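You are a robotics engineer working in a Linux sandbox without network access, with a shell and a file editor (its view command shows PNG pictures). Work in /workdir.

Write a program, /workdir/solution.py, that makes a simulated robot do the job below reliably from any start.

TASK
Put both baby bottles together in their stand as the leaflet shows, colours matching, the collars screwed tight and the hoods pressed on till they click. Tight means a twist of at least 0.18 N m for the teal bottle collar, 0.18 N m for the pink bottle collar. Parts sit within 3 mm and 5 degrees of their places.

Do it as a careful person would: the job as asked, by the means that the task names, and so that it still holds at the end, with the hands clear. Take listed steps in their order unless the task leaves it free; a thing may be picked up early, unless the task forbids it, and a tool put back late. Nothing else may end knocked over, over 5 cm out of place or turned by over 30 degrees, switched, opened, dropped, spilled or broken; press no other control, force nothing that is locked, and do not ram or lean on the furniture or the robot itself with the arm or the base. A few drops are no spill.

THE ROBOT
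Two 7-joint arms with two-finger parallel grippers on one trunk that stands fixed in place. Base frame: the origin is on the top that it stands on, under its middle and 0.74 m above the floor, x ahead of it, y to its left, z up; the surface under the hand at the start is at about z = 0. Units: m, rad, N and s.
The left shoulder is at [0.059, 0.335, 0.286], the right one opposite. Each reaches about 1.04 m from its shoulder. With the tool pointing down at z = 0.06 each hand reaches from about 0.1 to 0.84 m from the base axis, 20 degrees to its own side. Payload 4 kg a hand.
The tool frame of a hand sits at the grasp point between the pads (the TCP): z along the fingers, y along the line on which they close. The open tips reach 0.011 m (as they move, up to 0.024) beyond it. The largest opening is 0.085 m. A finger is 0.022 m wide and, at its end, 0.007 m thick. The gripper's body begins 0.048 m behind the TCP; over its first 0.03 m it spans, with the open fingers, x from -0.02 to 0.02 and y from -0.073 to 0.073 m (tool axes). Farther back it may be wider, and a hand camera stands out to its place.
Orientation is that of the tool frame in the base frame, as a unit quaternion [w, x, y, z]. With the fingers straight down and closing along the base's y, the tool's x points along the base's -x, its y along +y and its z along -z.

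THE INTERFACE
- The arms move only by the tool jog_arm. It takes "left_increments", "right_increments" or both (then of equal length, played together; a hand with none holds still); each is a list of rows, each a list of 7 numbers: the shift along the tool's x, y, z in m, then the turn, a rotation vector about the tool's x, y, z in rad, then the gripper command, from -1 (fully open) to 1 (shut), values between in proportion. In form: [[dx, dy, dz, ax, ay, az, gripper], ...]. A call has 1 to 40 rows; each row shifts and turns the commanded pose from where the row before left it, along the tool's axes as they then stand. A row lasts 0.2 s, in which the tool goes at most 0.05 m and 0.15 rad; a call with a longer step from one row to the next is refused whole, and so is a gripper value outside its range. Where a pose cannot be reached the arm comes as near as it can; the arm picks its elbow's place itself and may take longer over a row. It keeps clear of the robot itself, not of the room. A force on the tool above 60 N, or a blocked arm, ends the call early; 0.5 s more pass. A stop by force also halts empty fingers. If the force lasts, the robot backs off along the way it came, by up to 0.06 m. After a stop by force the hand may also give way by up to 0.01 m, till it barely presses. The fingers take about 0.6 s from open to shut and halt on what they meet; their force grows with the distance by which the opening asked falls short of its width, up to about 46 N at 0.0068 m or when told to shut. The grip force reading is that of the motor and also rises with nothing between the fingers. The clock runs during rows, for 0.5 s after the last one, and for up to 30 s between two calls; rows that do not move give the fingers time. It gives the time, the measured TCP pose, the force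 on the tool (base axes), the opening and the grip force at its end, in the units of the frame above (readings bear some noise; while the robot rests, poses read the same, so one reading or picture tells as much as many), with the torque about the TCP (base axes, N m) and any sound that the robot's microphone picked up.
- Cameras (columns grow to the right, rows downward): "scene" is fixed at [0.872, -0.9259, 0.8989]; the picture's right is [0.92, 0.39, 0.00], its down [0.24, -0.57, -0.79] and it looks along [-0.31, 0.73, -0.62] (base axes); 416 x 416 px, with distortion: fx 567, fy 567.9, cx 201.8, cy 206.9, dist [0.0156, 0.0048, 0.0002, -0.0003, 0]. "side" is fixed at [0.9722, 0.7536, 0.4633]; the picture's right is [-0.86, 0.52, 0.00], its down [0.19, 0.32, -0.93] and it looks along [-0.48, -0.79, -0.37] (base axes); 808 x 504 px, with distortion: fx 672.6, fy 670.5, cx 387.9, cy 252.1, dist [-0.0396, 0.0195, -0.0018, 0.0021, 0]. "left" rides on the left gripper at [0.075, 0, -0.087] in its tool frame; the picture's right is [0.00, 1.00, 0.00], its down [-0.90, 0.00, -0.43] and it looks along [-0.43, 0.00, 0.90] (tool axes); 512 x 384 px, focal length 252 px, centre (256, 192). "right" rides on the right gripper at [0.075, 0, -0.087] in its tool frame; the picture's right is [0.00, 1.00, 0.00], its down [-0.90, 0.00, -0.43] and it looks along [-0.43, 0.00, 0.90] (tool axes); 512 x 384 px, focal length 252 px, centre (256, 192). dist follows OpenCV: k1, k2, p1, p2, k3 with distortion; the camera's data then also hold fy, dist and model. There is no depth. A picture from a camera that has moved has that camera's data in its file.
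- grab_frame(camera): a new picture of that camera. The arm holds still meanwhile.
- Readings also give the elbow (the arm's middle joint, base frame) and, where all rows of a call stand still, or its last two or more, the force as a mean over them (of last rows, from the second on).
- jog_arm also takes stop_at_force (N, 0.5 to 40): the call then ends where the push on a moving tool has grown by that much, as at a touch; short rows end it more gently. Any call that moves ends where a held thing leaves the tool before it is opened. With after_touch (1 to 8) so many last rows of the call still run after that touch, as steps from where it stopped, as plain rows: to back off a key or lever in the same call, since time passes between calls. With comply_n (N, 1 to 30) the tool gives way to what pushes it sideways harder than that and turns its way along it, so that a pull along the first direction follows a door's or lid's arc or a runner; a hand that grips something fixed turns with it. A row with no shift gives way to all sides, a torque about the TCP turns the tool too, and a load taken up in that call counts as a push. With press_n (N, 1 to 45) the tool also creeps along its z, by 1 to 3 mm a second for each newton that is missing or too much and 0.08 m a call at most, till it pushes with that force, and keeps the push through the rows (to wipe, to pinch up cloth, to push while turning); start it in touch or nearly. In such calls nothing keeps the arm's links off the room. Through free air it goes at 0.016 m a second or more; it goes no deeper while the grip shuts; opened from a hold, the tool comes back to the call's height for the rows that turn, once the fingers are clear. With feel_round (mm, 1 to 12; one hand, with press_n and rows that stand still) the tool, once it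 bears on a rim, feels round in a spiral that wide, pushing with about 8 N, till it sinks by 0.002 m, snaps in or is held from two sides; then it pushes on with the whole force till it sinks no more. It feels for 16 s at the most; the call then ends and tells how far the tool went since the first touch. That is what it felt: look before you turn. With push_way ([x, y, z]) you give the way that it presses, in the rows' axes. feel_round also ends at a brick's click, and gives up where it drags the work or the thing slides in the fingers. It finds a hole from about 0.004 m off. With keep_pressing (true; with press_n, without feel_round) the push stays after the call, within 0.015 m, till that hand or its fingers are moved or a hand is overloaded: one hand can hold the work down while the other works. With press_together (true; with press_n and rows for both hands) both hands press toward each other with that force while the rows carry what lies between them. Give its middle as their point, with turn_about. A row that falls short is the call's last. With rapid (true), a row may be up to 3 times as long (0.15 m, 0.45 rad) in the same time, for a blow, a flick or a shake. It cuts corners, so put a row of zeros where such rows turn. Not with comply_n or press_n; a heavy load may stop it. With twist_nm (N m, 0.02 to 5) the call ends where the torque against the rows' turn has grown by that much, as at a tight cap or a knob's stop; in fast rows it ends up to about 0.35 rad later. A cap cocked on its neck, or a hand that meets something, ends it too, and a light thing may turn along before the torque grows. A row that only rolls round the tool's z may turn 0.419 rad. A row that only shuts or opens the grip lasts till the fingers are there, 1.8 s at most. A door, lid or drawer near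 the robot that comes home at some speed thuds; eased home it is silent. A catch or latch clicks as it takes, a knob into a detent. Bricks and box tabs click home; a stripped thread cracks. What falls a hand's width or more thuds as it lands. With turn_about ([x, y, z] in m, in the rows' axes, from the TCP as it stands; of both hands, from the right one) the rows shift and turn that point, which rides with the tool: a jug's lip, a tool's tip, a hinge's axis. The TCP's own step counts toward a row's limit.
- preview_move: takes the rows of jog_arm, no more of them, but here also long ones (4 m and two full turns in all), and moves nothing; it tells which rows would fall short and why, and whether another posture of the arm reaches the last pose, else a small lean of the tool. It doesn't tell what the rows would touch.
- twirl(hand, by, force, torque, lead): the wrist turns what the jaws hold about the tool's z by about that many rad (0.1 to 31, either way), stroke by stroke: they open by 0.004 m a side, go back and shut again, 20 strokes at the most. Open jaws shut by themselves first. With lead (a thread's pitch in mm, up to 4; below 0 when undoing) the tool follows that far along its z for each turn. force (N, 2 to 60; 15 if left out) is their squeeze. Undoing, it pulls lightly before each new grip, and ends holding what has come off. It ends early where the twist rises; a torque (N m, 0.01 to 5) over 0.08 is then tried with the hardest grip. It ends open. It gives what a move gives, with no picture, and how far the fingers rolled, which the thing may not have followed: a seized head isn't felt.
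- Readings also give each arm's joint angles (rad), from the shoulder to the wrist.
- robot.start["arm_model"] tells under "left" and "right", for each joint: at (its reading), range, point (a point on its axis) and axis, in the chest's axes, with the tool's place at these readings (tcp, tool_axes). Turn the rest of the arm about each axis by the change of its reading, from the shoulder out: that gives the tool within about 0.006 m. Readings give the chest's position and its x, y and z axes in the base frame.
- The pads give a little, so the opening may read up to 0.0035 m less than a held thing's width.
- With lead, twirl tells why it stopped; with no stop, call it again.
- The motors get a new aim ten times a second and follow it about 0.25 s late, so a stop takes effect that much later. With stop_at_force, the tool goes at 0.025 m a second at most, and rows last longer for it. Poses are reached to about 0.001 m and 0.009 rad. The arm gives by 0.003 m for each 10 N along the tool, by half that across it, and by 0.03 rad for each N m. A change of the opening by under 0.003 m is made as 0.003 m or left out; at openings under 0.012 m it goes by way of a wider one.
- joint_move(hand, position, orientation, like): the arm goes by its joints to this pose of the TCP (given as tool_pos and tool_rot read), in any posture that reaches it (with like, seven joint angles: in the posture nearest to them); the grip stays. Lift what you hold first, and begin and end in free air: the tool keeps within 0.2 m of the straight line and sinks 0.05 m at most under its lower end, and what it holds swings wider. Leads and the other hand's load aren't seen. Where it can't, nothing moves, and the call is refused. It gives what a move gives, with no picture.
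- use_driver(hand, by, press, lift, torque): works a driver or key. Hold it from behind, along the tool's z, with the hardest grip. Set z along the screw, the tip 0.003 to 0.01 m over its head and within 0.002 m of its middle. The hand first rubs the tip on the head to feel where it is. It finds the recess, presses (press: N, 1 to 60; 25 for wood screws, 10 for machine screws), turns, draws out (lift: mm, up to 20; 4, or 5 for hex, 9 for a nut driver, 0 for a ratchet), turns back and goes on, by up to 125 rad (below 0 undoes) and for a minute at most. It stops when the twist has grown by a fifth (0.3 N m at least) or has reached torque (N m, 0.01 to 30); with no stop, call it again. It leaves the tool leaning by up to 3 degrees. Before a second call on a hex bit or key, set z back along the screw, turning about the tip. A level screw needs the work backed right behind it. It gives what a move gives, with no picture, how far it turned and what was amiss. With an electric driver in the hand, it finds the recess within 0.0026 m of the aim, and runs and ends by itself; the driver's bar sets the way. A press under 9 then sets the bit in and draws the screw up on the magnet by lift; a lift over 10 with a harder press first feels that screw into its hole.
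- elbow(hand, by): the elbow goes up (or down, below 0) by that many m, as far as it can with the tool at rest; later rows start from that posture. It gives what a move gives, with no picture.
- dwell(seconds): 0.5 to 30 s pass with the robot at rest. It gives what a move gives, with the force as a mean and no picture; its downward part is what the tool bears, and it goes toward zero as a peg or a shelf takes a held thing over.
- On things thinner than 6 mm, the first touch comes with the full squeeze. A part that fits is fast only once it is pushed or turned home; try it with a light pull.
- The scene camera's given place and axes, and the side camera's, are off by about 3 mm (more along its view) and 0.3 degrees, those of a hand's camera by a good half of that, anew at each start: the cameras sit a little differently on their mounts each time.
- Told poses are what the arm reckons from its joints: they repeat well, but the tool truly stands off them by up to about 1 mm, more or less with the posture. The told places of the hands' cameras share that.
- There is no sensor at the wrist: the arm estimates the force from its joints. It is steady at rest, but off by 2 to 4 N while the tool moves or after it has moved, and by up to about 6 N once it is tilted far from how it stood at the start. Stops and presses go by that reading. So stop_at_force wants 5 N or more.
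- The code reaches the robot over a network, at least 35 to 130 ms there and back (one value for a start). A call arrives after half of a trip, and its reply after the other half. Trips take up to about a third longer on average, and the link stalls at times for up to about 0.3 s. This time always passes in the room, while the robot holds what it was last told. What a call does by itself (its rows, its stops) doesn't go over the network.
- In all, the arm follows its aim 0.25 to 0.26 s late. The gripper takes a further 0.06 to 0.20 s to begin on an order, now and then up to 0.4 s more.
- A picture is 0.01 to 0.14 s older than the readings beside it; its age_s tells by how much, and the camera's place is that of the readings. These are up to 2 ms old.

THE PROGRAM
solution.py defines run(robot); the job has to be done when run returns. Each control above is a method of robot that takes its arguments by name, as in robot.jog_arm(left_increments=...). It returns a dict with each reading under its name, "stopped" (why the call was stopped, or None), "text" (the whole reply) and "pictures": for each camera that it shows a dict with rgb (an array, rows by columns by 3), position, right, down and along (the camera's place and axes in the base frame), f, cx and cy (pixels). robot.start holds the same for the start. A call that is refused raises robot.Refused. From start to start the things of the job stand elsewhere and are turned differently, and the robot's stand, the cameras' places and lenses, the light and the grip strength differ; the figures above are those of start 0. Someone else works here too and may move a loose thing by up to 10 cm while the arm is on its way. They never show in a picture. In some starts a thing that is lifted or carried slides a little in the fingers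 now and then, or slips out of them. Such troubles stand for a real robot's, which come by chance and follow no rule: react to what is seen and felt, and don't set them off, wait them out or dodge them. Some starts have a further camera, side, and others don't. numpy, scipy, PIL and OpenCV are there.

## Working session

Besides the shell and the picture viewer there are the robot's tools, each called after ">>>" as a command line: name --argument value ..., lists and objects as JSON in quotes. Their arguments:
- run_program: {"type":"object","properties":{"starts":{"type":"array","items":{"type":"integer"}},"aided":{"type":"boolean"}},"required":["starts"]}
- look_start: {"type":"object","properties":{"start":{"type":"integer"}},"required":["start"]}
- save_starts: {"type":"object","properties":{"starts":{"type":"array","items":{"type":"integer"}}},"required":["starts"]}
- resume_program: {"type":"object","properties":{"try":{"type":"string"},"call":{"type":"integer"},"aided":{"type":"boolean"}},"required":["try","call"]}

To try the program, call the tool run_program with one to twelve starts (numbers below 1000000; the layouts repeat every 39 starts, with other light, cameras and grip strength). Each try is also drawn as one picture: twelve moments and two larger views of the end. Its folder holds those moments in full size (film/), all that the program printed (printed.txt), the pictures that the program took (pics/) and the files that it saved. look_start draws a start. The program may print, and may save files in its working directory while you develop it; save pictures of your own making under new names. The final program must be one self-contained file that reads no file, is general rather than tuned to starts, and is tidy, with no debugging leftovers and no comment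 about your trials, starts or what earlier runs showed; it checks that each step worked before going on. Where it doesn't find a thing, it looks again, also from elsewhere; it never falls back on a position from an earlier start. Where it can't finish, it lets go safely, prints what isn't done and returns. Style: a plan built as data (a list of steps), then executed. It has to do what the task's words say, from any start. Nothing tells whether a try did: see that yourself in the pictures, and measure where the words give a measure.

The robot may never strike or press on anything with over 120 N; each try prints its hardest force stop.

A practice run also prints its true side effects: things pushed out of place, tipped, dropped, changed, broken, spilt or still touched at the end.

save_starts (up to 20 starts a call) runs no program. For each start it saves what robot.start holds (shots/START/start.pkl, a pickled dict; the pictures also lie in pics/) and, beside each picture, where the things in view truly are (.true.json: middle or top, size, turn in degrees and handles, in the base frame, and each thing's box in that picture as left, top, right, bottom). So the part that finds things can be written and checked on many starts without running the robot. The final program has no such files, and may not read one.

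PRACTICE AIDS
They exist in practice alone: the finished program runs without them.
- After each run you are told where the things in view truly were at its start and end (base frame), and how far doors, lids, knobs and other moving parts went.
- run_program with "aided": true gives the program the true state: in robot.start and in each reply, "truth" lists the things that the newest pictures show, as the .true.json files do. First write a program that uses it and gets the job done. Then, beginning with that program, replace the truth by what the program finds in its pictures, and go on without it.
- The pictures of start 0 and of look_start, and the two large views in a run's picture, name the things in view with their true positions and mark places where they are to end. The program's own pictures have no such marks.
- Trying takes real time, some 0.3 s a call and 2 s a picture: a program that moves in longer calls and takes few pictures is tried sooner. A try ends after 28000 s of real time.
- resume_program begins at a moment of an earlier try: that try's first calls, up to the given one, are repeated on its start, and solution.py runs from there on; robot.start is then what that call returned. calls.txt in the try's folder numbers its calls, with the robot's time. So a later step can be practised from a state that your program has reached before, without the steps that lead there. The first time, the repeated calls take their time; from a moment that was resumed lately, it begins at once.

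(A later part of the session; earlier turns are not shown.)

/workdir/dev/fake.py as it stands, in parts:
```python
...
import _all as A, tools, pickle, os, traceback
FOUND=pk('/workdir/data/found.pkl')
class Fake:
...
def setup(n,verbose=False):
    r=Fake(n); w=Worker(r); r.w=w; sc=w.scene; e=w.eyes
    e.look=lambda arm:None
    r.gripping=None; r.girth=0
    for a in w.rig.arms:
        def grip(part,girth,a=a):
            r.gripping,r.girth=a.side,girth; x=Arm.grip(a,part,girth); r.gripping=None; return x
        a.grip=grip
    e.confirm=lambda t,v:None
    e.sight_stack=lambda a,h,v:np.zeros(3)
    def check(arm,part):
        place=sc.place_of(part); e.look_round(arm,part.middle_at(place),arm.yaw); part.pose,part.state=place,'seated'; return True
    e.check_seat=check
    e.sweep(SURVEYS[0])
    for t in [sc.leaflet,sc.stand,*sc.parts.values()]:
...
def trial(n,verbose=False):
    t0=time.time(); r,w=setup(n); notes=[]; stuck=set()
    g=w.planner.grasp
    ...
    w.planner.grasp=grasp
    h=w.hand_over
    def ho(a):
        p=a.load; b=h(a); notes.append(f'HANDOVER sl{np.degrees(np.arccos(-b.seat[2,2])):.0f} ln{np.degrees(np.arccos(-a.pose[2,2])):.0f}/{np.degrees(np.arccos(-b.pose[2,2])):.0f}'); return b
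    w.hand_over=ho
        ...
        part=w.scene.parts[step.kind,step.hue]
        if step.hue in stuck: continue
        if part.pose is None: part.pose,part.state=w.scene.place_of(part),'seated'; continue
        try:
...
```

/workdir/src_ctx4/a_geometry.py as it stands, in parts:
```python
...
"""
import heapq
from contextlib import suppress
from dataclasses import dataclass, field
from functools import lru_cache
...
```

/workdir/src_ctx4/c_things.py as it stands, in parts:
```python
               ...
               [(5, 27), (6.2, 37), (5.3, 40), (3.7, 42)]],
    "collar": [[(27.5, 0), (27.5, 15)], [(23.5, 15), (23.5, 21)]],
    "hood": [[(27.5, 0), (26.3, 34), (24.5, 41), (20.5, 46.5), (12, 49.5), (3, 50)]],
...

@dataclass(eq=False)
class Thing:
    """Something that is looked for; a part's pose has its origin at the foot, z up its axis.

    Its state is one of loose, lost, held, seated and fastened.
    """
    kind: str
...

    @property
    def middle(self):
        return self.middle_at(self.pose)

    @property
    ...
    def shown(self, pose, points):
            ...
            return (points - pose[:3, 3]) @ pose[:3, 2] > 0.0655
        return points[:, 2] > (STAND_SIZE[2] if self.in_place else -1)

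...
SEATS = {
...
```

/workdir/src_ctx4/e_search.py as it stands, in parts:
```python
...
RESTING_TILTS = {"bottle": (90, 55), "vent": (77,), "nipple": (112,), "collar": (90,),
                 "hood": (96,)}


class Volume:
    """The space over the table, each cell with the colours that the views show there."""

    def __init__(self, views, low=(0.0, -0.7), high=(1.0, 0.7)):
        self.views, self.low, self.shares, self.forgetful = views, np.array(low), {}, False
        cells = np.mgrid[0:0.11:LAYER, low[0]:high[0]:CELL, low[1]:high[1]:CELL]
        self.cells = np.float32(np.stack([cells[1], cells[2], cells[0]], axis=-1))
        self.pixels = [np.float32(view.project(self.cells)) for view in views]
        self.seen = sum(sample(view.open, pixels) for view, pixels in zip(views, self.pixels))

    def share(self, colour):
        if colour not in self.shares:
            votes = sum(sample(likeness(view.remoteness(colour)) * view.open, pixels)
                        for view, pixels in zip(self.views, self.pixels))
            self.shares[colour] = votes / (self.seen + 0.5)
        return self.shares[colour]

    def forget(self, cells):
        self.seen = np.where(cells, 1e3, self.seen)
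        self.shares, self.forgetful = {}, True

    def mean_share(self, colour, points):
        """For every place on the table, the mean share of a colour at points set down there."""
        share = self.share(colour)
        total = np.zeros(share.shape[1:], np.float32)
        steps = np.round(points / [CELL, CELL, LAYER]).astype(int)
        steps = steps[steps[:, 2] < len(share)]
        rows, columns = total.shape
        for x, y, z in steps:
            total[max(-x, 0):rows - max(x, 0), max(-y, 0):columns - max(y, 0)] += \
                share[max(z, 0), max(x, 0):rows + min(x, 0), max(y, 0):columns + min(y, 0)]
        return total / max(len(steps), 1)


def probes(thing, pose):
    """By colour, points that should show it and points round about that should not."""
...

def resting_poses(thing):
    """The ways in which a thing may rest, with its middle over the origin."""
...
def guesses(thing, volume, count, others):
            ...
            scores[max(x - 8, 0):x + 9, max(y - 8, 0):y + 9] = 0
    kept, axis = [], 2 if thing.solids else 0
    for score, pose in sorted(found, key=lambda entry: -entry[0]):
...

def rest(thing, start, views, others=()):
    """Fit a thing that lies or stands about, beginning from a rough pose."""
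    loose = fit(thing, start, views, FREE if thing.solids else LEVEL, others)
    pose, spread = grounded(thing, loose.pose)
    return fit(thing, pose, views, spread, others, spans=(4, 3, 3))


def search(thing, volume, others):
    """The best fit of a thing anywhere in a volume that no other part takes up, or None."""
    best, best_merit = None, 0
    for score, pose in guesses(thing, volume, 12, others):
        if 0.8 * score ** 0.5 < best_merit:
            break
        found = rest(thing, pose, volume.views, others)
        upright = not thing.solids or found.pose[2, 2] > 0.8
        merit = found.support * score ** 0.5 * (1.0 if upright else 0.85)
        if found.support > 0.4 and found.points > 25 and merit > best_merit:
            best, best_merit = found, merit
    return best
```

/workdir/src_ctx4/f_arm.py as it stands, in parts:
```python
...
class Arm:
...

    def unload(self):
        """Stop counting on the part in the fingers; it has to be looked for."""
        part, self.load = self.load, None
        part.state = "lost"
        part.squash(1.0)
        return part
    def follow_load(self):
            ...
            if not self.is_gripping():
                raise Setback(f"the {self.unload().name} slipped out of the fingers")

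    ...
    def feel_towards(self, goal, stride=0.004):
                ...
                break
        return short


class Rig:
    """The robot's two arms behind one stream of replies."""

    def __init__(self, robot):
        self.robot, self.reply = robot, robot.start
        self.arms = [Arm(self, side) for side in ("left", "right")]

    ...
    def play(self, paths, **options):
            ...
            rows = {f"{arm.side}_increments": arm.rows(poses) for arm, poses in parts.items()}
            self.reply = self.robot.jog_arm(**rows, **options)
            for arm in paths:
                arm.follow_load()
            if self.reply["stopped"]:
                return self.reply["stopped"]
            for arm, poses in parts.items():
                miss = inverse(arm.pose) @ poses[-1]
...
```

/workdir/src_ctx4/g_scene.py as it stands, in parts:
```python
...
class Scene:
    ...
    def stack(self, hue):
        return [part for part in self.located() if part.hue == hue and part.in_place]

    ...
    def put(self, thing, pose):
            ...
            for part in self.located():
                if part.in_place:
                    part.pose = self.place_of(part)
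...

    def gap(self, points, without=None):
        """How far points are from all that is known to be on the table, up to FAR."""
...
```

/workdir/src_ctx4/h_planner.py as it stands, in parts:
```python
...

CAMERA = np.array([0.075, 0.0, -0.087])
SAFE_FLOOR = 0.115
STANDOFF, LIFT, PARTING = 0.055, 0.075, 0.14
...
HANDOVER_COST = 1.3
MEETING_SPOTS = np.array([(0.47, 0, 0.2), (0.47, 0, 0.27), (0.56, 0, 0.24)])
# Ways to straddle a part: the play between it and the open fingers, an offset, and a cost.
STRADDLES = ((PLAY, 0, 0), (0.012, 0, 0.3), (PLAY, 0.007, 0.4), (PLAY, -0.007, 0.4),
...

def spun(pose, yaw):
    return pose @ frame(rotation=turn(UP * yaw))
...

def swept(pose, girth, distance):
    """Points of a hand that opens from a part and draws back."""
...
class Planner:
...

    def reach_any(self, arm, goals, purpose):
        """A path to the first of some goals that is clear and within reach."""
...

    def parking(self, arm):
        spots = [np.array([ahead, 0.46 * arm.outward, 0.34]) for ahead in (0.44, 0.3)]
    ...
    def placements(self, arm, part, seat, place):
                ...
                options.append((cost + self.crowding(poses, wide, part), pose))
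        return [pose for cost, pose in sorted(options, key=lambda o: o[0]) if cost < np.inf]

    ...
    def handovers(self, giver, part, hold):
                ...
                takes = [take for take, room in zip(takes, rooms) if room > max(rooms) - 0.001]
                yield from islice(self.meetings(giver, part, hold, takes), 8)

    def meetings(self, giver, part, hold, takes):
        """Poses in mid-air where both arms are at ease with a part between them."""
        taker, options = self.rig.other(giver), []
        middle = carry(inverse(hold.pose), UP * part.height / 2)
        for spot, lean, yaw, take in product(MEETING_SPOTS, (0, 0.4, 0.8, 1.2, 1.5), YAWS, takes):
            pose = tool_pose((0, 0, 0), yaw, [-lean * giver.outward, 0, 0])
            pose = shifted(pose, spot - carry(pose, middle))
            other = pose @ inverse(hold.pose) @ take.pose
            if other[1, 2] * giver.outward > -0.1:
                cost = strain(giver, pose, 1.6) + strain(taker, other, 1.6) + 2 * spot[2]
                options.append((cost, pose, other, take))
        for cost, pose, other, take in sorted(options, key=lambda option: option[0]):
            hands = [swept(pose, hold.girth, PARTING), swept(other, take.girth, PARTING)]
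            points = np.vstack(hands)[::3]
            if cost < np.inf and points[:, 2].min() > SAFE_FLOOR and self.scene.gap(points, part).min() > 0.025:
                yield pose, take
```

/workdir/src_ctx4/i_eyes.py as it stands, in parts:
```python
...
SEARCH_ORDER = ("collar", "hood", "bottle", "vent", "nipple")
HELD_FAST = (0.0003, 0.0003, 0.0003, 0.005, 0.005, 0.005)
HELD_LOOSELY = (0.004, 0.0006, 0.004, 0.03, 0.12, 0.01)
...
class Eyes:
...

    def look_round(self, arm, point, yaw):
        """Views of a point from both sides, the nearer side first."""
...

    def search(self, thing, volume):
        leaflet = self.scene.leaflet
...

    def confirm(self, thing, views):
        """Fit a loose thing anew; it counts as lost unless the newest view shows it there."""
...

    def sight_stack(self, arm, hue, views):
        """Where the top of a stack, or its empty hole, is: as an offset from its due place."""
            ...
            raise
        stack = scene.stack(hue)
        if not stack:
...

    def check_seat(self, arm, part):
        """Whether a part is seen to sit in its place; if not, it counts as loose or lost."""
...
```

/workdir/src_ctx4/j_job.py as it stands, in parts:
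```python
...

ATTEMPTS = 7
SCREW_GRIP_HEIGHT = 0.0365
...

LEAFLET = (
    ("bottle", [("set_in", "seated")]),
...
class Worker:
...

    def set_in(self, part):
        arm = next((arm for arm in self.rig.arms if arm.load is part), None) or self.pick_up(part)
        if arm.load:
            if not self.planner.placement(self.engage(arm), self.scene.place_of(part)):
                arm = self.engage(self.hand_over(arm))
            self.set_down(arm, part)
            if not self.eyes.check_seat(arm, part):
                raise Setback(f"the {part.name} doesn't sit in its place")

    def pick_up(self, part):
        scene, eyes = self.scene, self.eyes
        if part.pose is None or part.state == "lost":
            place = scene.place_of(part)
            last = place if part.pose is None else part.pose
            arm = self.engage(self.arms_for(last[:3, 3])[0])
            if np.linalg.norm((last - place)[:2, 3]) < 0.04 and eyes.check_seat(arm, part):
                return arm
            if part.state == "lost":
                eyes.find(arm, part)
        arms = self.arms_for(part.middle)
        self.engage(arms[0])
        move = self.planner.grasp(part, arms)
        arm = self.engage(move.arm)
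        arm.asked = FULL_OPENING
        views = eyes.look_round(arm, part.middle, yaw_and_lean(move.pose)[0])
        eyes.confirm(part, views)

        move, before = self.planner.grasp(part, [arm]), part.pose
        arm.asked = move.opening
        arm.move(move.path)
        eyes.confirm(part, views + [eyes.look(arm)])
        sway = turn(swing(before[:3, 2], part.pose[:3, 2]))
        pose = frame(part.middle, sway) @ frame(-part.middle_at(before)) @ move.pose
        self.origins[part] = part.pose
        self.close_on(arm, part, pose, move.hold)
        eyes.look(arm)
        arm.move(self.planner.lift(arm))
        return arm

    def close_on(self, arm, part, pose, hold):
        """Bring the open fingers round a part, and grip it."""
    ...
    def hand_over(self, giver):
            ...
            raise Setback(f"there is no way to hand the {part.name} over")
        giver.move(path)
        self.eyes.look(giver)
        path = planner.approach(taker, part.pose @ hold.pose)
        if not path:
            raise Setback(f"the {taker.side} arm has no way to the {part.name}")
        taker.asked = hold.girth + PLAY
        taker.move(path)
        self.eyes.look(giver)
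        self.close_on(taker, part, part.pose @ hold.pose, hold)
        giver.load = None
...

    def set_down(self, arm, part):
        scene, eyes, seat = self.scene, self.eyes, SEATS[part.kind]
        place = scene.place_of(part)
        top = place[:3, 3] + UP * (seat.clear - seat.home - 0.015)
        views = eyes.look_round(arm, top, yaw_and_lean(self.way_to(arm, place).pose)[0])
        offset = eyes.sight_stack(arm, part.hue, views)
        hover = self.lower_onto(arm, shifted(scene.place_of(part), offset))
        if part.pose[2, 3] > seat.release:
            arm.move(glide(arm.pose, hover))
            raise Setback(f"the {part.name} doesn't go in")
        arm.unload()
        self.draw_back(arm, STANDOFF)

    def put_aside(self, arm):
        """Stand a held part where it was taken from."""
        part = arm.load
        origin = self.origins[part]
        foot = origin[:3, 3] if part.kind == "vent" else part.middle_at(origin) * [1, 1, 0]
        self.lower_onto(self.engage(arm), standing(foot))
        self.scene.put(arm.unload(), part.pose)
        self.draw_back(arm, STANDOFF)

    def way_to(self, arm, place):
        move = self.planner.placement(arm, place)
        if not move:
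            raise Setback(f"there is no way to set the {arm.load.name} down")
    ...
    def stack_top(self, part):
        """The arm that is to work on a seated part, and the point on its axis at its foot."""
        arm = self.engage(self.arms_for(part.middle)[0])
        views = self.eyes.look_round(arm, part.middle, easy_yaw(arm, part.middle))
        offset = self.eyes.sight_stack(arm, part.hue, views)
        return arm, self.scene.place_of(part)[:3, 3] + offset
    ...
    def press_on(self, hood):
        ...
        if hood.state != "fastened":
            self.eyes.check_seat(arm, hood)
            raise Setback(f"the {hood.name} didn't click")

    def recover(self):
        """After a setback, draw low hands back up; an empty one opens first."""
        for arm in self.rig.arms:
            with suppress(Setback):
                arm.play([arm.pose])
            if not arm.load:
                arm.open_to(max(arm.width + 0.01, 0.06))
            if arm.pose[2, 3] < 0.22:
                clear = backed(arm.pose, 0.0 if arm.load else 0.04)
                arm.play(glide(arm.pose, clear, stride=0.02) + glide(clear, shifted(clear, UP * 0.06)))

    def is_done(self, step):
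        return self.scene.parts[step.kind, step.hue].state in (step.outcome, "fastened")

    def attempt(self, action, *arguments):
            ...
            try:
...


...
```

```bash
cd /workdir && cat > tmp/e1.py <<'EOF'
import sys; sys.path.insert(0,'/workdir')
from dev.ed import *
# ---- things
sub('src/c_things.py','''    Its state is one of loose, lost, held, seated and fastened.
''','''    Its state is one of STATES; a part that is set has yet to be seen to be seated.
''')
sub('src/c_things.py','''@dataclass(eq=False)
class Thing:''','''STATES = ("lost", "loose", "held", "set", "seated", "fastened")


@dataclass(eq=False)
class Thing:''')
sub('src/c_things.py','''    @property
    def in_place(self):
        return self.state in ("seated", "fastened")
''','''    def has_reached(self, state):
        return STATES.index(self.state) >= STATES.index(state)
''')
sub('src/c_things.py','''(STAND_SIZE[2] if self.in_place else -1)''','''(STAND_SIZE[2] if self.has_reached("set") else -1)''')
sub('src/c_things.py','''"collar": [[(27.5, 0), (27.5, 15)], [(23.5, 15), (23.5, 21)]],''','''"collar": [[(27.5, 0), (27.5, 15)], [(23.5, 15), (23.5, 21)]],''')
# ---- scene
sub('src/g_scene.py','''if part.hue == hue and part.in_place]''','''if part.hue == hue and part.has_reached("set")]''')
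sub('src/g_scene.py','''                if part.in_place:''','''                if part.has_reached("set"):''')
sub('src/g_scene.py','''    def gap(self, points, without=None):''','''    def hazard(self, point):
        """From 0 to 1, how near to the stand or the leaflet a part would fall from a point."""
        below = point * [1, 1, 0] + UP * 0.02
        return max(1 - min(self.stand.gap(below), self.leaflet.gap(below)) / 0.07, 0)

    def gap(self, points, without=None):''')
# ---- arm
sub('src/f_arm.py','''    def unload(self):
        """Stop counting on the part in the fingers; it has to be looked for."""
        part, self.load = self.load, None
        part.state = "lost"
''','''    def unload(self, state):
        """Stop counting on the part in the fingers."""
        part, self.load = self.load, None
        part.state = state
''')
sub('src/f_arm.py','''{self.unload().name}''','''{self.unload('lost').name}''')
sub('src/f_arm.py','''            self.reply = self.robot.jog_arm(**rows, **options)
            for arm in paths:
''','''            try:
                self.reply = self.robot.jog_arm(**rows, **options)
            except self.robot.Refused as refusal:
                raise Setback(f"a move was refused: {refusal}") from refusal
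            for arm in self.arms:
''')
sub('src/f_arm.py','''        return short


class Rig''','''        return short

    def feel_round(self):
        """Feel round on a rim for the way down."""
        self.play([self.pose] * 10, press_n=10, feel_round=4, push_way=(-self.pose[2, :3]).tolist())
        self.ease_off()


class Rig''')
# ---- planner
sub('src/h_planner.py','''CAMERA = np.array([0.075, 0.0, -0.087])
''','''CAMERA = frame((0.075, 0, -0.087), np.array([(0, 1, 0), (-0.9, 0, -0.43), (-0.43, 0, 0.9)]).T)
FIELD = np.array([1.0, 0.75])
''')
sub('src/h_planner.py','''MEETING_SPOTS = np.array([(0.47, 0, 0.2), (0.47, 0, 0.27), (0.56, 0, 0.24)])
''','''MEETING_SPOTS = np.array(list(product((0.42, 0.5, 0.58), (-0.18, 0, 0.18), (0.2, 0.27))))
''')
sub('src/h_planner.py','''def swept(pose''','''def aimed(point, ray, distance, rotation):
    """A tool pose whose camera has a point at a distance along a ray, given in the tool's axes."""
    return frame(point - rotation @ (CAMERA[:3, 3] + unit(ray) * distance), rotation)


def sight_margin(pose, balls, point):
    """The angle by which a hand's camera sees a point clear of its fingers, load and borders."""
    ray = unit(carry(inverse(pose @ CAMERA), point))
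    near = carry(inverse(CAMERA), balls[balls[:, 2] > -0.06, :3])
    nearest = np.arccos((near @ ray / np.linalg.norm(near, axis=1)).max())
    return min(nearest, *(np.arctan(FIELD) - np.arctan2(np.abs(ray[:2]), ray[2])))


def swept(pose''')
between('src/h_planner.py','    def reach_any(','    def parking(','''    def first_route(self, arm, goals):
        """A path to the first of some goals that is clear and within reach; or None."""
        balls = self.balls(arm)
        for goal in goals:
            if strain(arm, goal) < np.inf and self.room([goal], balls, arm) > 0.012:
                path = self.route(arm, goal)
                if path:
                    return path
        return None

    def reach_any(self, arm, goals, purpose):
        path = self.first_route(arm, goals)
        if not path:
            raise Setback(f"the {arm.side} arm has no way to {purpose}")
        return path

    def viewpoint(self, arm, point, yaw, side):
        """A path to where the camera sees a point from one side, past the fingers."""
        outward, points = unit(np.cross(-UP, point - arm.shoulder)), self.balls(arm)[:, :3]
        goals = [aimed(point, (-0.15, 0.42 * side, 1), distance,
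                       tool_pose(point, yaw + turned, outward * lean)[:3, :3])
                 for lean, turned, distance in product((0, 0.4, -0.4, 0.7),
                                                       (0, 0.8, -0.8, 1.6, -1.6, np.pi),
                                                       (0.2, 0.24, 0.28, 0.33, 0.4))]
        high = [goal for goal in goals if carry(goal, points)[:, 2].min() > SAFE_FLOOR]
        return self.reach_any(arm, high, "look")

    def vantage(self, arm, point):
        """A path to where the camera sees the other hand's load from the side; or None."""
        ray, closing, options = (-0.16, 0, 1), self.rig.other(arm).pose[:3, 1], []
        for bearing, yaw, distance in product(np.linspace(-1.2, 1.2, 7), YAWS[::3], (0.26, 0.32)):
            sight = unit([np.sin(bearing), -np.cos(bearing) * arm.outward, -0.62])
            upright = tool_pose(point, yaw)[:3, :3]
            goal = aimed(point, ray, distance, turn(swing(upright @ ray, sight)) @ upright)
            cost = strain(arm, goal) + 0.3 * abs(bearing) - 1.5 * abs(sight @ closing) + 6 * distance
            options.append((cost, goal))
        return self.first_route(arm, cheapest_first(options)[:12])

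    def threshold(self, arm, pose, top):
        """A path to where a part hangs beside its place, with the top of its stack in view."""
        seat, balls, options = SEATS[arm.load.kind], self.balls(arm), []
        hover = shifted(pose, UP * (max(seat.clear, SAFE_FLOOR) - seat.home))
        for spoke, distance, rise in product(SPOKES[::2], (0.085, 0.11), (0, 0.03)):
            goal = shifted(hover, spoke * distance + UP * rise)
            cost = (self.scene.hazard(arm.load.middle_at(goal @ arm.seat)) + strain(arm, goal)
                    + 8 * max(0.22 - sight_margin(goal, balls, top), 0)
                    + 3 * (np.linalg.norm((goal - arm.pose)[:3, 3]) + distance + rise))
            options.append((cost, goal))
        return self.reach_any(arm, cheapest_first(options), "come near the stand")

''')
sub('src/h_planner.py','''def spun(pose, yaw):''','''def cheapest_first(options):
    """The choices out of (cost, choice) pairs that have a finite cost, in order of it."""
    return [choice for cost, choice in sorted(options, key=lambda pair: pair[0]) if cost < np.inf]


def spun(pose, yaw):''')
sub('src/h_planner.py','''        return [pose for cost, pose in sorted(options, key=lambda o: o[0]) if cost < np.inf]''','''        return cheapest_first(options)''')
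between('src/h_planner.py','    def meetings(',None,'''    def meetings(self, giver, part, hold, takes):
        """Poses in mid-air where both arms are at ease with a part between them."""
        taker, middle = self.rig.other(giver), carry(inverse(hold.pose), UP * part.height / 2)
        spots = [(self.scene.hazard(spot) + 2 * spot[2] + np.linalg.norm(spot - part.middle), spot)
                 for spot in MEETING_SPOTS]
        for spot in cheapest_first(spots):
            options = []
            for lean, yaw, take in product((0, 0.4, 0.8, 1.2, 1.5), YAWS, takes):
                pose = tool_pose((0, 0, 0), yaw, [-lean * giver.outward, 0, 0])
                pose = shifted(pose, spot - carry(pose, middle))
                other = pose @ inverse(hold.pose) @ take.pose
                if other[1, 2] * giver.outward > -0.1:
                    cost = strain(giver, pose, 1.6) + strain(taker, other, 1.6)
                    options.append((cost, (pose, other, take)))
            for pose, other, take in cheapest_first(options)[:3]:
                points = np.vstack([swept(pose, hold.girth, PARTING),
                                    swept(other, take.girth, PARTING)])[::3]
                if points[:, 2].min() > SAFE_FLOOR and self.scene.gap(points, part).min() > 0.025:
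                    yield pose, take
''')
sub('src/h_planner.py','islice(self.meetings(giver, part, hold, takes), 8)','islice(self.meetings(giver, part, hold, takes), 16)')
# ---- search
between('src/e_search.py','class Volume:','def probes(','''class Volume:
    """The space over the table, each cell with the colours that the views show there."""

    def __init__(self, views, low=(0.0, -0.7), high=(1.0, 0.7), top=0.11):
        self.views, self.low, self.shares, self.forgetful = views, np.array(low), {}, False
        cells = np.mgrid[0:top:LAYER, low[0]:high[0]:CELL, low[1]:high[1]:CELL]
        self.cells = np.float32(np.stack([cells[1], cells[2], cells[0]], axis=-1))
        self.pixels = [np.float32(view.project(self.cells)) for view in views]
        self.seen = sum(sample(view.open, pixels) for view, pixels in zip(views, self.pixels))

    def share(self, colour):
        if colour not in self.shares:
            votes = sum(sample(likeness(view.remoteness(colour)) * view.open, pixels)
                        for view, pixels in zip(self.views, self.pixels))
            self.shares[colour] = votes / (self.seen + 0.5)
        return self.shares[colour]

    def forget(self, cells):
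        self.seen = np.where(cells, 1e3, self.seen)
        self.shares, self.forgetful = {}, True

    def mean_share(self, colour, points, layers):
        """For every cell of the lowest layers, the mean share of a colour at points set there."""
        share = self.share(colour)
        total = np.zeros((layers, *share.shape[1:]), np.float32)
        steps = np.round(points / [CELL, CELL, LAYER]).astype(int)
        steps = steps[steps[:, 2] < len(share)]
        _, rows, columns = total.shape
        for x, y, z in steps:
            block = share[max(z, 0):][:layers, max(x, 0):rows + x, max(y, 0):columns + y]
            total[:len(block), max(-x, 0):rows - x, max(-y, 0):columns - y] += block
        return total / max(len(steps), 1)


''')
between('src/e_search.py','def resting_poses(','    kept, axis = [], 2','''def resting_poses(thing, propped):
    """The ways in which a thing may rest, by itself or also propped, over the origin."""
    if not thing.solids:
        return [frame(rotation=turn(UP * yaw)) for yaw in np.radians(np.arange(0, 360, 4))]
    axes = [UP, -UP] + [np.sin(tilt) * spoke + np.cos(tilt) * UP for spoke in SPOKES[::2]
                        for tilt in np.radians(RESTING_TILTS[thing.kind])]
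    axes += [np.sin(tilt) * spoke + np.cos(tilt) * UP for spoke in SPOKES[::4]
             for tilt in np.radians(PROPPED_TILTS) if propped]
    poses = [standing(-axis * thing.height / 2, axis) for axis in axes]
    return [shifted(pose, UP * ((VENT_IN_HOLDER if thing.is_holstered(pose) else 0.005)
                                - thing.lowest_at(pose))) for pose in poses]


def guesses(thing, volume, count, others, perches):
    """The likeliest poses of a thing by colour alone, no two of them alike."""
    found, free = [], perches.copy()
    for other in others:
        if other is not thing and other.solids and thing.solids:
            offsets = volume.cells[:len(free)] - other.middle
            free &= ((np.linalg.norm(offsets[..., :2], axis=-1) > other.radius + 0.4 * thing.radius)
                     | (offsets[..., 2] > other.height / 2 - 0.02))
    for pose in resting_poses(thing, len(free) > 1):
        scores = free * np.prod([np.maximum(volume.mean_share(colour, inside, len(free))
                                            - 0.7 * volume.mean_share(colour, outside, len(free)), 0)
                                 + 0.08 * (colour != thing.colour and bool(thing.solids))
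                                 for colour, inside, outside in probes(thing, pose)], axis=0)
        for _ in range(3):
            z, x, y = np.unravel_index(scores.argmax(), scores.shape)
            found.append((scores[z, x, y], shifted(pose, volume.cells[z, x, y])))
            scores[:, max(x - 8, 0):x + 9, max(y - 8, 0):y + 9] = 0
''')
sub('src/e_search.py','''                 "hood": (96,)}
''','''                 "hood": (96,)}
PROPPED_TILTS = (35, 70, 110, 145)
''')
between('src/e_search.py','def rest(',None,'''def rest(thing, start, views, others=()):
    """Fit a thing that lies or stands about, on the table unless it is clearly propped up."""
    loose = fit(thing, start, views, FREE if thing.solids else LEVEL, others)
    pose, spread = grounded(thing, loose.pose)
    lying = fit(thing, pose, views, spread, others, spans=(4, 3, 3))
    return loose if loose.support > lying.support + 0.15 else lying


def search(thing, volume, others, perches):
    """The best fit of a thing with its underside in one of some cells, or None."""
    best, best_merit = None, 0
    for score, pose in guesses(thing, volume, 12, others, perches):
        if 0.8 * score ** 0.5 < best_merit:
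            break
        found = rest(thing, pose, volume.views, others)
        upright = not thing.solids or found.pose[2, 2] > 0.8
        merit = found.support * score ** 0.5 * (1.0 if upright else 0.85)
        if found.support > 0.4 and found.points > 25 and merit > best_merit:
            best, best_merit = found, merit
    return best
''')
# ---- eyes
between('src/i_eyes.py','HELD_FAST =','    def look_round(','''HELD_FAST = (0.0005, 0.0005, 0.0005, 0.005, 0.005, 0.005)
HELD_LOOSELY = (0.005, 0.0006, 0.006, 0.03, 0.2, 0.03)
# Ways in which a held part may have moved: down its axis, across the pads, and turned.
SLIDES = list(product((0, 0.008, 0.016, 0.026, 0.038), (0, 0.007, -0.007), (0, 0.3, -0.3)))
IN_STAND = (0.002, 0.002, 0.0005, 0.02, 0.02, 0.02)


class Eyes:
    """The hand cameras, and what they tell about the scene."""

    def __init__(self, rig, scene, planner):
        self.rig, self.scene, self.planner = rig, scene, planner
        self.mounts, self.balances = {arm.side: np.zeros(6) for arm in rig.arms}, {}

    def photograph(self, arm):
        picture = self.rig.robot.grab_frame(camera=arm.side)["pictures"][arm.side]
        view = View(picture, arm.side, arm.pose, arm.width).remount(self.mounts[arm.side])
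        return view.develop(self.balances[arm.side]) if self.balances else view

    def look(self, arm):
        """A new view of the table, with any part in the fingers masked out."""
        view = self.photograph(arm)
        if arm.load:
            view.hide(arm.load.solids, arm.load.pose)
        return view

    def inspect_load(self, arm, point):
        """Measure a held part with both cameras; returns their views of what is round a point."""
        part, watcher = arm.load, self.rig.other(arm)
        hand = finger_slabs(arm.width) + wrist_slabs()
        path, sidelong = self.planner.vantage(watcher, (part.middle + point) / 2), []
        if path:
            watcher.move(path)
            sidelong.append(self.photograph(watcher))
        for view in sidelong:
            side = carry(inverse(arm.pose), view.camera[:3, 3])[1]
            view.hide([slab for slab in hand if slab[:, 1].mean() * side > -1e-6], arm.pose)
        views = sidelong + [self.photograph(arm)]
        self.measure_load(arm, views)
        for view in sidelong:
            view.hide(hand, arm.pose)
        for view in views:
            view.hide(part.solids, part.pose)
        return views

    @staticmethod
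    def measure_load(arm, views):
        """Notice whether a held part gives to the pads, and whether it has slid between them."""
        part, tool, axes = arm.load, arm.pose, arm.pose[:3, :3]

        def as_held(factor):
            part.squash(factor)
            return fit(part, part.pose, views, HELD_FAST, spans=(4, 3, 3), axes=axes).support

        unmoved = as_held(max((1.0, min(arm.width / arm.girth, 1.0)), key=as_held))
        best = Fit(part.pose, 0, 0)
        for down, across, angle in SLIDES:
            if best.support < 0.75 and down < 0.6 * part.height:
                start = frame((across, 0, 0), turn((0, angle, 0))) @ arm.seat @ frame(-UP * down)
                found = fit(part, tool @ start, views, HELD_LOOSELY, axes=axes)
                best = max(best, found, key=lambda found: found.support)
        ends = np.array([UP * 0.0, UP * part.height])
        moved = np.linalg.norm(carry(best.pose, ends) - carry(part.pose, ends), axis=1).max()
        if moved > 0.003 and best.support > max(unmoved + 0.15, 0.35):
            part.pose, arm.seat = best.pose, inverse(tool) @ best.pose

''')
between('src/i_eyes.py','    def search(self','    def confirm(','''    def search(self, thing, volume, fallen=False):
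        """Look for a thing on the table; a fallen one may also have landed on something."""
        scene = self.scene
        if scene.leaflet.pose is not None and not volume.forgetful:
            volume.forget(scene.leaflet.gap(volume.cells) < 0.008)
        perches = np.ones_like(volume.seen[:1], bool)
        if fallen and thing.solids:
            perches = np.vstack([perches, np.abs(scene.gap(volume.cells[1:], thing)) < 0.02])
        found = search(thing, volume, scene.located() + scene.ghosts, perches)
        if found:
            scene.put(thing, found.pose)
        return bool(found)

    def find(self, arm, thing):
        """Look for a lost thing round where it was last seen, then all over the table."""
        scene = self.scene
        spot = thing.middle_at(scene.place_of(thing) if thing.pose is None else thing.pose)
        views = [view for yaw in easy_yaw(arm, spot) + np.array([-0.8, 0.8])
                 for view in self.look_round(arm, spot * [1, 1, 0] + UP * 0.1, yaw)]
        if thing.solids and self.is_seated(thing, views):
            return
        volume = Volume(views, spot[:2] - 0.2, spot[:2] + 0.2, 0.17)
        for missing in [thing] + self.review(views):
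            self.search(missing, volume, fallen=True)
        for stations in SURVEYS:
            if thing.state == "lost":
                views += self.sweep(stations)
                self.search(thing, Volume(views))
        if thing.state == "lost":
            raise Setback(f"the {thing.name} is nowhere to be seen")

    def review(self, views):
        """Fit anew the loose parts that most of some views show; returns those that have gone."""
        gone = []
        for part in self.scene.located():
            if part.state == "loose" and sum(in_view(view, part, part.pose) for view in views) > 2:
                found = rest(part, part.pose, views, self.scene.located())
                if found.support < 0.3:
                    part.state = "lost"
                    gone.append(part)
                else:
                    self.scene.put(part, found.pose)
        return gone

''')
between('src/i_eyes.py','    def check_seat(',None,'''    def is_seated(self, part, views):
        """Whether a part is seen to sit in its place; if not, it counts as loose or lost."""
        place, last = self.scene.place_of(part), part.pose
        part.pose, part.state = place, "seated"
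        found = fit(part, place, views, FREE, self.scene.located())
        x, y, z = part.middle_at(found.pose) - part.middle
        if found.support < 0.3 or found.points < 25:
            part.pose, part.state = last, "lost"
        elif np.hypot(x, y) > 0.007 or abs(z) > 0.005 or found.pose[2, 2] < np.cos(0.17):
            part.pose, part.state = last, "lost"
        return part.state == "seated"
''')
# ---- job
between('src/j_job.py','LEAFLET = (','PLAN =','''PUTTING_IN = [("set_in", "set"), ("check", "seated")]
LEAFLET = (
    ("bottle", PUTTING_IN),
    ("vent", PUTTING_IN),
    ("nipple", PUTTING_IN),
    ("collar", PUTTING_IN + [("screw_tight", "fastened")]),
    ("hood", PUTTING_IN + [("press_on", "fastened")]),
)
''')
between('src/j_job.py','    def set_in(','    def close_on(','''    def set_in(self, part):
        if part.state != "held":
            self.empty_hands()
        if part.pose is None or part.state == "lost":
            last = self.scene.place_of(part) if part.pose is None else part.pose
            self.eyes.find(self.engage(self.arms_for(last[:3, 3])[0]), part)
        if part.state == "loose":
            self.pick_up(part)
        for arm in [arm for arm in self.rig.arms if arm.load]:
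            if not self.planner.placement(self.engage(arm), self.scene.place_of(part)):
                arm = self.engage(self.hand_over(arm))
            self.set_down(arm, part)

    def check(self, part):
        arm = min(self.rig.arms, key=lambda arm: np.linalg.norm(arm.pose[:3, 3] - part.middle))
        views = self.eyes.look_round(self.engage(arm), part.middle, arm.yaw)
        if not self.eyes.is_seated(part, views):
            raise Setback(f"the {part.name} doesn't sit in its place")

    def pick_up(self, part):
        eyes, arms = self.eyes, self.arms_for(part.middle)
        self.engage(arms[0])
        move = self.planner.grasp(part, arms)
        arm = self.engage(move.arm)
        arm.asked = FULL_OPENING
        views = eyes.look_round(arm, part.middle, yaw_and_lean(move.pose)[0])
        eyes.confirm(part, views)

        move, before = self.planner.grasp(part, [arm]), part.pose
        arm.asked = move.opening
        arm.move(move.path)
        eyes.confirm(part, views + [eyes.look(arm)])
        sway = turn(swing(before[:3, 2], part.pose[:3, 2]))
        pose = frame(part.middle, sway) @ frame(-part.middle_at(before)) @ move.pose
        self.origins.setdefault(part, part.pose)
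        self.close_on(arm, part, pose, move.hold)
        arm.move(self.planner.lift(arm))

''')
sub('src/j_job.py','''        giver.move(path)
        self.eyes.look(giver)
        path =''','''        giver.move(path)
        seat = giver.seat
        self.eyes.inspect_load(giver, part.middle)
        if giver.seat is not seat:
            raise Setback(f"the {part.name} has slid in the fingers")
        path =''')
sub('src/j_job.py','''        taker.move(path)
        self.eyes.look(giver)
''','''        taker.move(path)
''')
between('src/j_job.py','    def set_down(','    def way_to(','''    def set_down(self, arm, part):
        scene, eyes, seat = self.scene, self.eyes, SEATS[part.kind]
        place = scene.place_of(part)
        top = place[:3, 3] + UP * (seat.clear - seat.home - 0.015)
        arm.move(self.planner.threshold(arm, self.way_to(arm, place).pose, top))
        offset = eyes.sight_stack(part.hue, eyes.inspect_load(arm, top))
        hover = self.lower_onto(self.engage(arm), shifted(scene.place_of(part), offset))
        if seat.release < part.pose[2, 3] < seat.clear - 0.01:
            arm.feel_round()
        if part.pose[2, 3] > seat.release:
            arm.move(glide(arm.pose, hover))
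            raise Setback(f"the {part.name} doesn't go in")
        arm.unload("set").pose = scene.place_of(part)
        self.draw_back(arm, STANDOFF)

    def empty_hands(self):
        """Stand any held part where it was first taken from."""
        for arm in [arm for arm in self.rig.arms if arm.load]:
            part, origin = arm.load, self.origins[arm.load]
            foot = origin[:3, 3] if part.kind == "vent" else part.middle_at(origin) * [1, 1, 0]
            self.lower_onto(self.engage(arm), standing(foot))
            self.scene.put(arm.unload("loose"), part.pose)
            self.draw_back(arm, STANDOFF)

''')
sub('src/j_job.py','''        arm.move(move.path)
        self.eyes.look(arm)
        pose = upright''','''        arm.move(move.path)
        pose = upright''')
sub('src/j_job.py','''        arm = self.engage(self.arms_for(part.middle)[0])
        views = self.eyes.look_round(arm, part.middle, easy_yaw(arm, part.middle))
        offset = self.eyes.sight_stack(arm, part.hue, views)''','''        self.empty_hands()
        arm = self.engage(self.arms_for(part.middle)[0])
        views = self.eyes.look_round(arm, part.middle, easy_yaw(arm, part.middle))
        offset = self.eyes.sight_stack(part.hue, views)''')
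sub('src/j_job.py','''            self.eyes.check_seat(arm, hood)
''','''            hood.state = "set"
''')
between('src/i_eyes.py','    def sight_stack(','        stack = scene.stack(hue)','''    def sight_stack(self, hue, views):
        """Where the top of a stack, or its empty hole, is: as an offset from its due place."""
        scene = self.scene
        self.confirm(scene.stand, views)
''')
between('src/j_job.py','    def recover(',None,'''    def recover(self):
        """After a setback, doubt what sits loosely near a hand, and draw low hands back up."""
        for hue, arm in product(HUES, self.rig.arms):
            for part in self.scene.stack(hue)[-1:]:
                if part.state == "seated" and np.linalg.norm(arm.pose[:3, 3] - part.middle) < 0.15:
                    part.state = "set"
        for arm in self.rig.arms:
            with suppress(Setback):
                arm.play([arm.pose])
            if not arm.load:
                arm.open_to(max(arm.width + 0.01, 0.06))
            if arm.pose[2, 3] < 0.22:
                clear = backed(arm.pose, 0.0 if arm.load else 0.04)
                arm.play(glide(arm.pose, clear, stride=0.02) + glide(clear, shifted(clear, UP * 0.06)))

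    def attempt(self, action, *arguments):
        """Try something, and recover if it fails; returns whether it worked."""
        try:
            action(*arguments)
            return True
        except Setback as setback:
            print(f"setback: {setback}")
            with suppress(Setback):
                self.recover()
            return False

    def take(self, step):
        stand = self.scene.stand
        if stand.state == "lost":
            self.eyes.find(self.engage(self.arms_for(stand.middle)[0]), stand)
        getattr(self, step.action)(self.scene.parts[step.kind, step.hue])

    def open_steps(self, plan):
        return [step for step in plan
                if not self.scene.parts[step.kind, step.hue].has_reached(step.outcome)]

    def carry_out(self, plan):
        """Always take the first open step; give a bottle up when a step of it keeps failing."""
        failures = Counter()
        while steps := self.open_steps(plan):
            step = steps[0]
            failures[step] += not self.attempt(self.take, step)
            if failures[step] == ATTEMPTS:
                plan = [other for other in plan if other.hue != step.hue]


def run(robot):
    worker = Worker(robot)
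    if any(worker.attempt(worker.eyes.survey) for _ in range(3)):
        worker.carry_out(PLAN)
    any(worker.attempt(worker.empty_hands) for _ in range(3))
    for arm in worker.rig.arms:
        worker.attempt(worker.engage, arm)
    left = [str(step) for step in worker.open_steps(PLAN)]
    print("not done: " + "; ".join(left) if left else "done: both bottles are put together")
''')
sub('src/j_job.py','ATTEMPTS = 7','ATTEMPTS = 10')
sub('src/a_geometry.py','import heapq\n','import heapq\nfrom collections import Counter\n')
# ---- harness
sub('dev/fake.py',"e.look=lambda arm:None","""e.look=lambda arm:None
    class NoView:
        camera=np.eye(4)
        def hide(s,*a): pass
    e.photograph=lambda arm:NoView()
    def ml(arm,views): w.notes.append('NOWATCH '+arm.load.name) if len(views)<2 else None
    e.measure_load=ml; w.notes=[]""")
sub('dev/fake.py',"e.sight_stack=lambda a,h,v:np.zeros(3)","e.sight_stack=lambda h,v:np.zeros(3)")
between('dev/fake.py',"    def check(arm,part):","    e.sweep(","""    def seated(part,views): part.state='seated'; return True
    e.is_seated=seated
""")
sub('dev/fake.py',"notes=[]; stuck=set()","notes=w.notes; stuck=set()")
sub('dev/fake.py',"    h=w.hand_over\n","""    th=w.planner.threshold
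    def thr(arm,pose,top):
        p=th(arm,pose,top); hz=w.scene.hazard(arm.load.middle_at(p[-1]@arm.seat)); m=sight_margin(p[-1],w.planner.balls(arm),top)
        if hz>.5 or m<.18: notes.append(f'{arm.load.kind} hz{hz:.1f} m{m:.2f}')
        return p
    w.planner.threshold=thr
    h=w.hand_over
""")
sub('dev/fake.py',"ln{np.degrees(np.arccos(-a.pose[2,2])):.0f}/","hz{w.scene.hazard(p.middle):.1f} ln{np.degrees(np.arccos(-a.pose[2,2])):.0f}/")
sub('dev/fake.py',"        if step.hue in stuck: continue\n","        if step.hue in stuck or (part.has_reached(step.outcome)): continue\n")
EOF
python3 tmp/e1.py && grep -n "in_place\|CAMERA" src/*.py | cut -c1-140 && python3 build.py && dev/two.sh dev.fake 0 9 11 22 28 32
```

```text
src/h_planner.py:3:CAMERA = frame((0.075, 0, -0.087), np.array([(0, 1, 0), (-0.9, 0, -0.43), (-0.43, 0, 0.9)]).T)
src/h_planner.py:96:    return frame(point - rotation @ (CAMERA[:3, 3] + unit(ray) * distance), rotation)
src/h_planner.py:101:    ray = unit(carry(inverse(pose @ CAMERA), point))
src/h_planner.py:102:    near = carry(inverse(CAMERA), balls[balls[:, 2] > -0.06, :3])
1988 lines
0 t385 cpu13 
11 t383 cpu14 NOWATCH teal bottle; NOWATCH teal vent; tnipple:l sl24 ln6 op20; phood:l sl36 ln23 op20
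28 t380 cpu16 tbottle:r sl56 ln6 op20; bottle hz0.1 m0.15
9 t397 cpu13 pbottle:l sl90 ln2 op20; HANDOVER sl0 hz0.0 ln46/44; NOWATCH pink bottle
22 t402 cpu17 pbottle:l sl90 ln28 op20; HANDOVER sl0 hz0.0 ln46/44; NOWATCH pink bottle; pcollar:l sl24 ln9 op20
32 t413 cpu54 pbottle:l sl105 ln16 op20; HANDOVER sl0 hz0.0 ln46/59; NOWATCH teal vent; tcollar:r sl24 ln14 op20; collar hz0.5 m0.21; thood:r sl46 ln34 op20; hood hz1.1 m0.26
```

```bash
cd /workdir && cat > tmp/k2.py <<'EOF'
from dev.fake import *
import dev.fake as F
v0=Planner.vantage; fr=Planner.first_route
def vant(s,arm,point):
    def spy(arm,goals):
        p=fr(s,arm,goals)
        if not p:
            o=s.rig.other(arm); print(' fail',arm.side,'point',point,'other',o.pose[:3,3],o.pose[:3,1],len(goals))
            b=s.balls(arm)
            for g in goals[:12]: print('   ',g[:3,3],g[:3,2],'room %.3f scene %.3f'%(s.room([g],b,arm),s.room([g],b)),s.route(arm,g) is not None)
        return p
    s.first_route=spy; r=v0(s,arm,point); del s.first_route; return r
Planner.vantage=vant
for n in map(int,sys.argv[1:]): trial(n)
EOF
python3 -m tmp.k2 9 11 2>&1 | cut -c1-150
```

```text
 fail left point [0.452 0.077 0.097] other [0.443 0.132 0.188] [-0. -1. -0.] 12
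    [0.452 0.183 0.234] [ 0.    -0.756 -0.655] room -0.048 scene 0.038 True
    [0.412 0.191 0.221] [ 0.105 -0.777 -0.621] room -0.052 scene 0.038 True
    [0.492 0.191 0.221] [-0.105 -0.777 -0.621] room -0.056 scene 0.038 True
    [0.392 0.212 0.187] [ 0.157 -0.832 -0.532] room -0.022 scene 0.036 True
    [0.475 0.185 0.231] [-0.246 -0.722 -0.646] room -0.051 scene 0.038 True
    [0.514 0.169 0.231] [-0.349 -0.679 -0.646] room -0.056 scene 0.038 True
    [0.451 0.212 0.207] [-0.183 -0.792 -0.582] room -0.050 scene 0.038 True
    [0.39  0.169 0.231] [ 0.349 -0.679 -0.646] room -0.048 scene 0.038 False
    [0.429 0.185 0.231] [ 0.246 -0.722 -0.646] room -0.035 scene 0.038 True
    [0.452 0.234 0.266] [ 0.    -0.756 -0.655] room -0.001 scene 0.038 True
    [0.412 0.242 0.253] [ 0.105 -0.777 -0.621] room -0.011 scene 0.038 True
    [0.407 0.236 0.149] [ 0.119 -0.894 -0.432] room 0.003 scene 0.003 True
9 t397 cpu15 pbottle:l sl90 ln2 op20; HANDOVER sl0 hz0.0 ln46/44; NOWATCH pink bottle
 fail left point [0.54  0.069 0.097] other [0.512 0.117 0.188] [ 0.5   -0.866 -0.   ] 12
    [0.477 0.161 0.231] [ 0.349 -0.679 -0.646] room -0.059 scene 0.038 True
    [0.54  0.176 0.234] [ 0.    -0.756 -0.655] room -0.051 scene 0.038 True
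    [0.5   0.184 0.221] [ 0.105 -0.777 -0.621] room -0.059 scene 0.038 True
    [0.517 0.177 0.231] [ 0.246 -0.722 -0.646] room -0.052 scene 0.038 True
    [0.442 0.162 0.206] [ 0.442 -0.684 -0.581] room -0.041 scene 0.021 False
    [0.58  0.184 0.221] [-0.105 -0.777 -0.621] room -0.055 scene 0.038 True
    [0.479 0.205 0.187] [ 0.157 -0.832 -0.532] room -0.038 scene 0.012 True
    [0.463 0.143 0.234] [ 0.544 -0.525 -0.655] room -0.050 scene 0.038 False
    [0.541 0.204 0.206] [ 0.183 -0.792 -0.582] room -0.053 scene 0.038 True
    [0.485 0.177 0.222] [ 0.485 -0.615 -0.622] room -0.048 scene 0.038 True
    [0.458 0.208 0.262] [ 0.349 -0.679 -0.646] room -0.016 scene 0.031 True
    [0.54  0.227 0.266] [ 0.    -0.756 -0.655] room -0.004 scene 0.038 True
 fail left point [0.525 0.057 0.133] other [0.483 0.093 0.215] [ 0.5   -0.866 -0.   ] 12
    [0.463 0.148 0.266] [ 0.349 -0.679 -0.646] room -0.057 scene 0.038 True
    [0.525 0.163 0.27 ] [ 0.    -0.756 -0.655] room -0.051 scene 0.038 True
    [0.485 0.171 0.257] [ 0.105 -0.777 -0.621] room -0.051 scene 0.038 True
    [0.502 0.165 0.267] [ 0.246 -0.722 -0.646] room -0.056 scene 0.038 True
    [0.427 0.15  0.242] [ 0.442 -0.684 -0.581] room -0.042 scene 0.038 False
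    [0.565 0.171 0.257] [-0.105 -0.777 -0.621] room -0.033 scene 0.038 True
    [0.465 0.192 0.223] [ 0.157 -0.832 -0.532] room -0.030 scene 0.036 True
    [0.448 0.131 0.27 ] [ 0.544 -0.525 -0.655] room -0.055 scene 0.038 True
    [0.526 0.191 0.242] [ 0.183 -0.792 -0.582] room -0.037 scene 0.038 True
    [0.471 0.165 0.257] [ 0.485 -0.615 -0.622] room -0.054 scene 0.038 True
    [0.443 0.195 0.298] [ 0.349 -0.679 -0.646] room -0.012 scene 0.038 True
    [0.525 0.214 0.301] [ 0.    -0.756 -0.655] room -0.003 scene 0.038 True
11 t383 cpu16 NOWATCH teal bottle; NOWATCH teal vent; tnipple:l sl24 ln6 op20; phood:l sl36 ln23 op20
```

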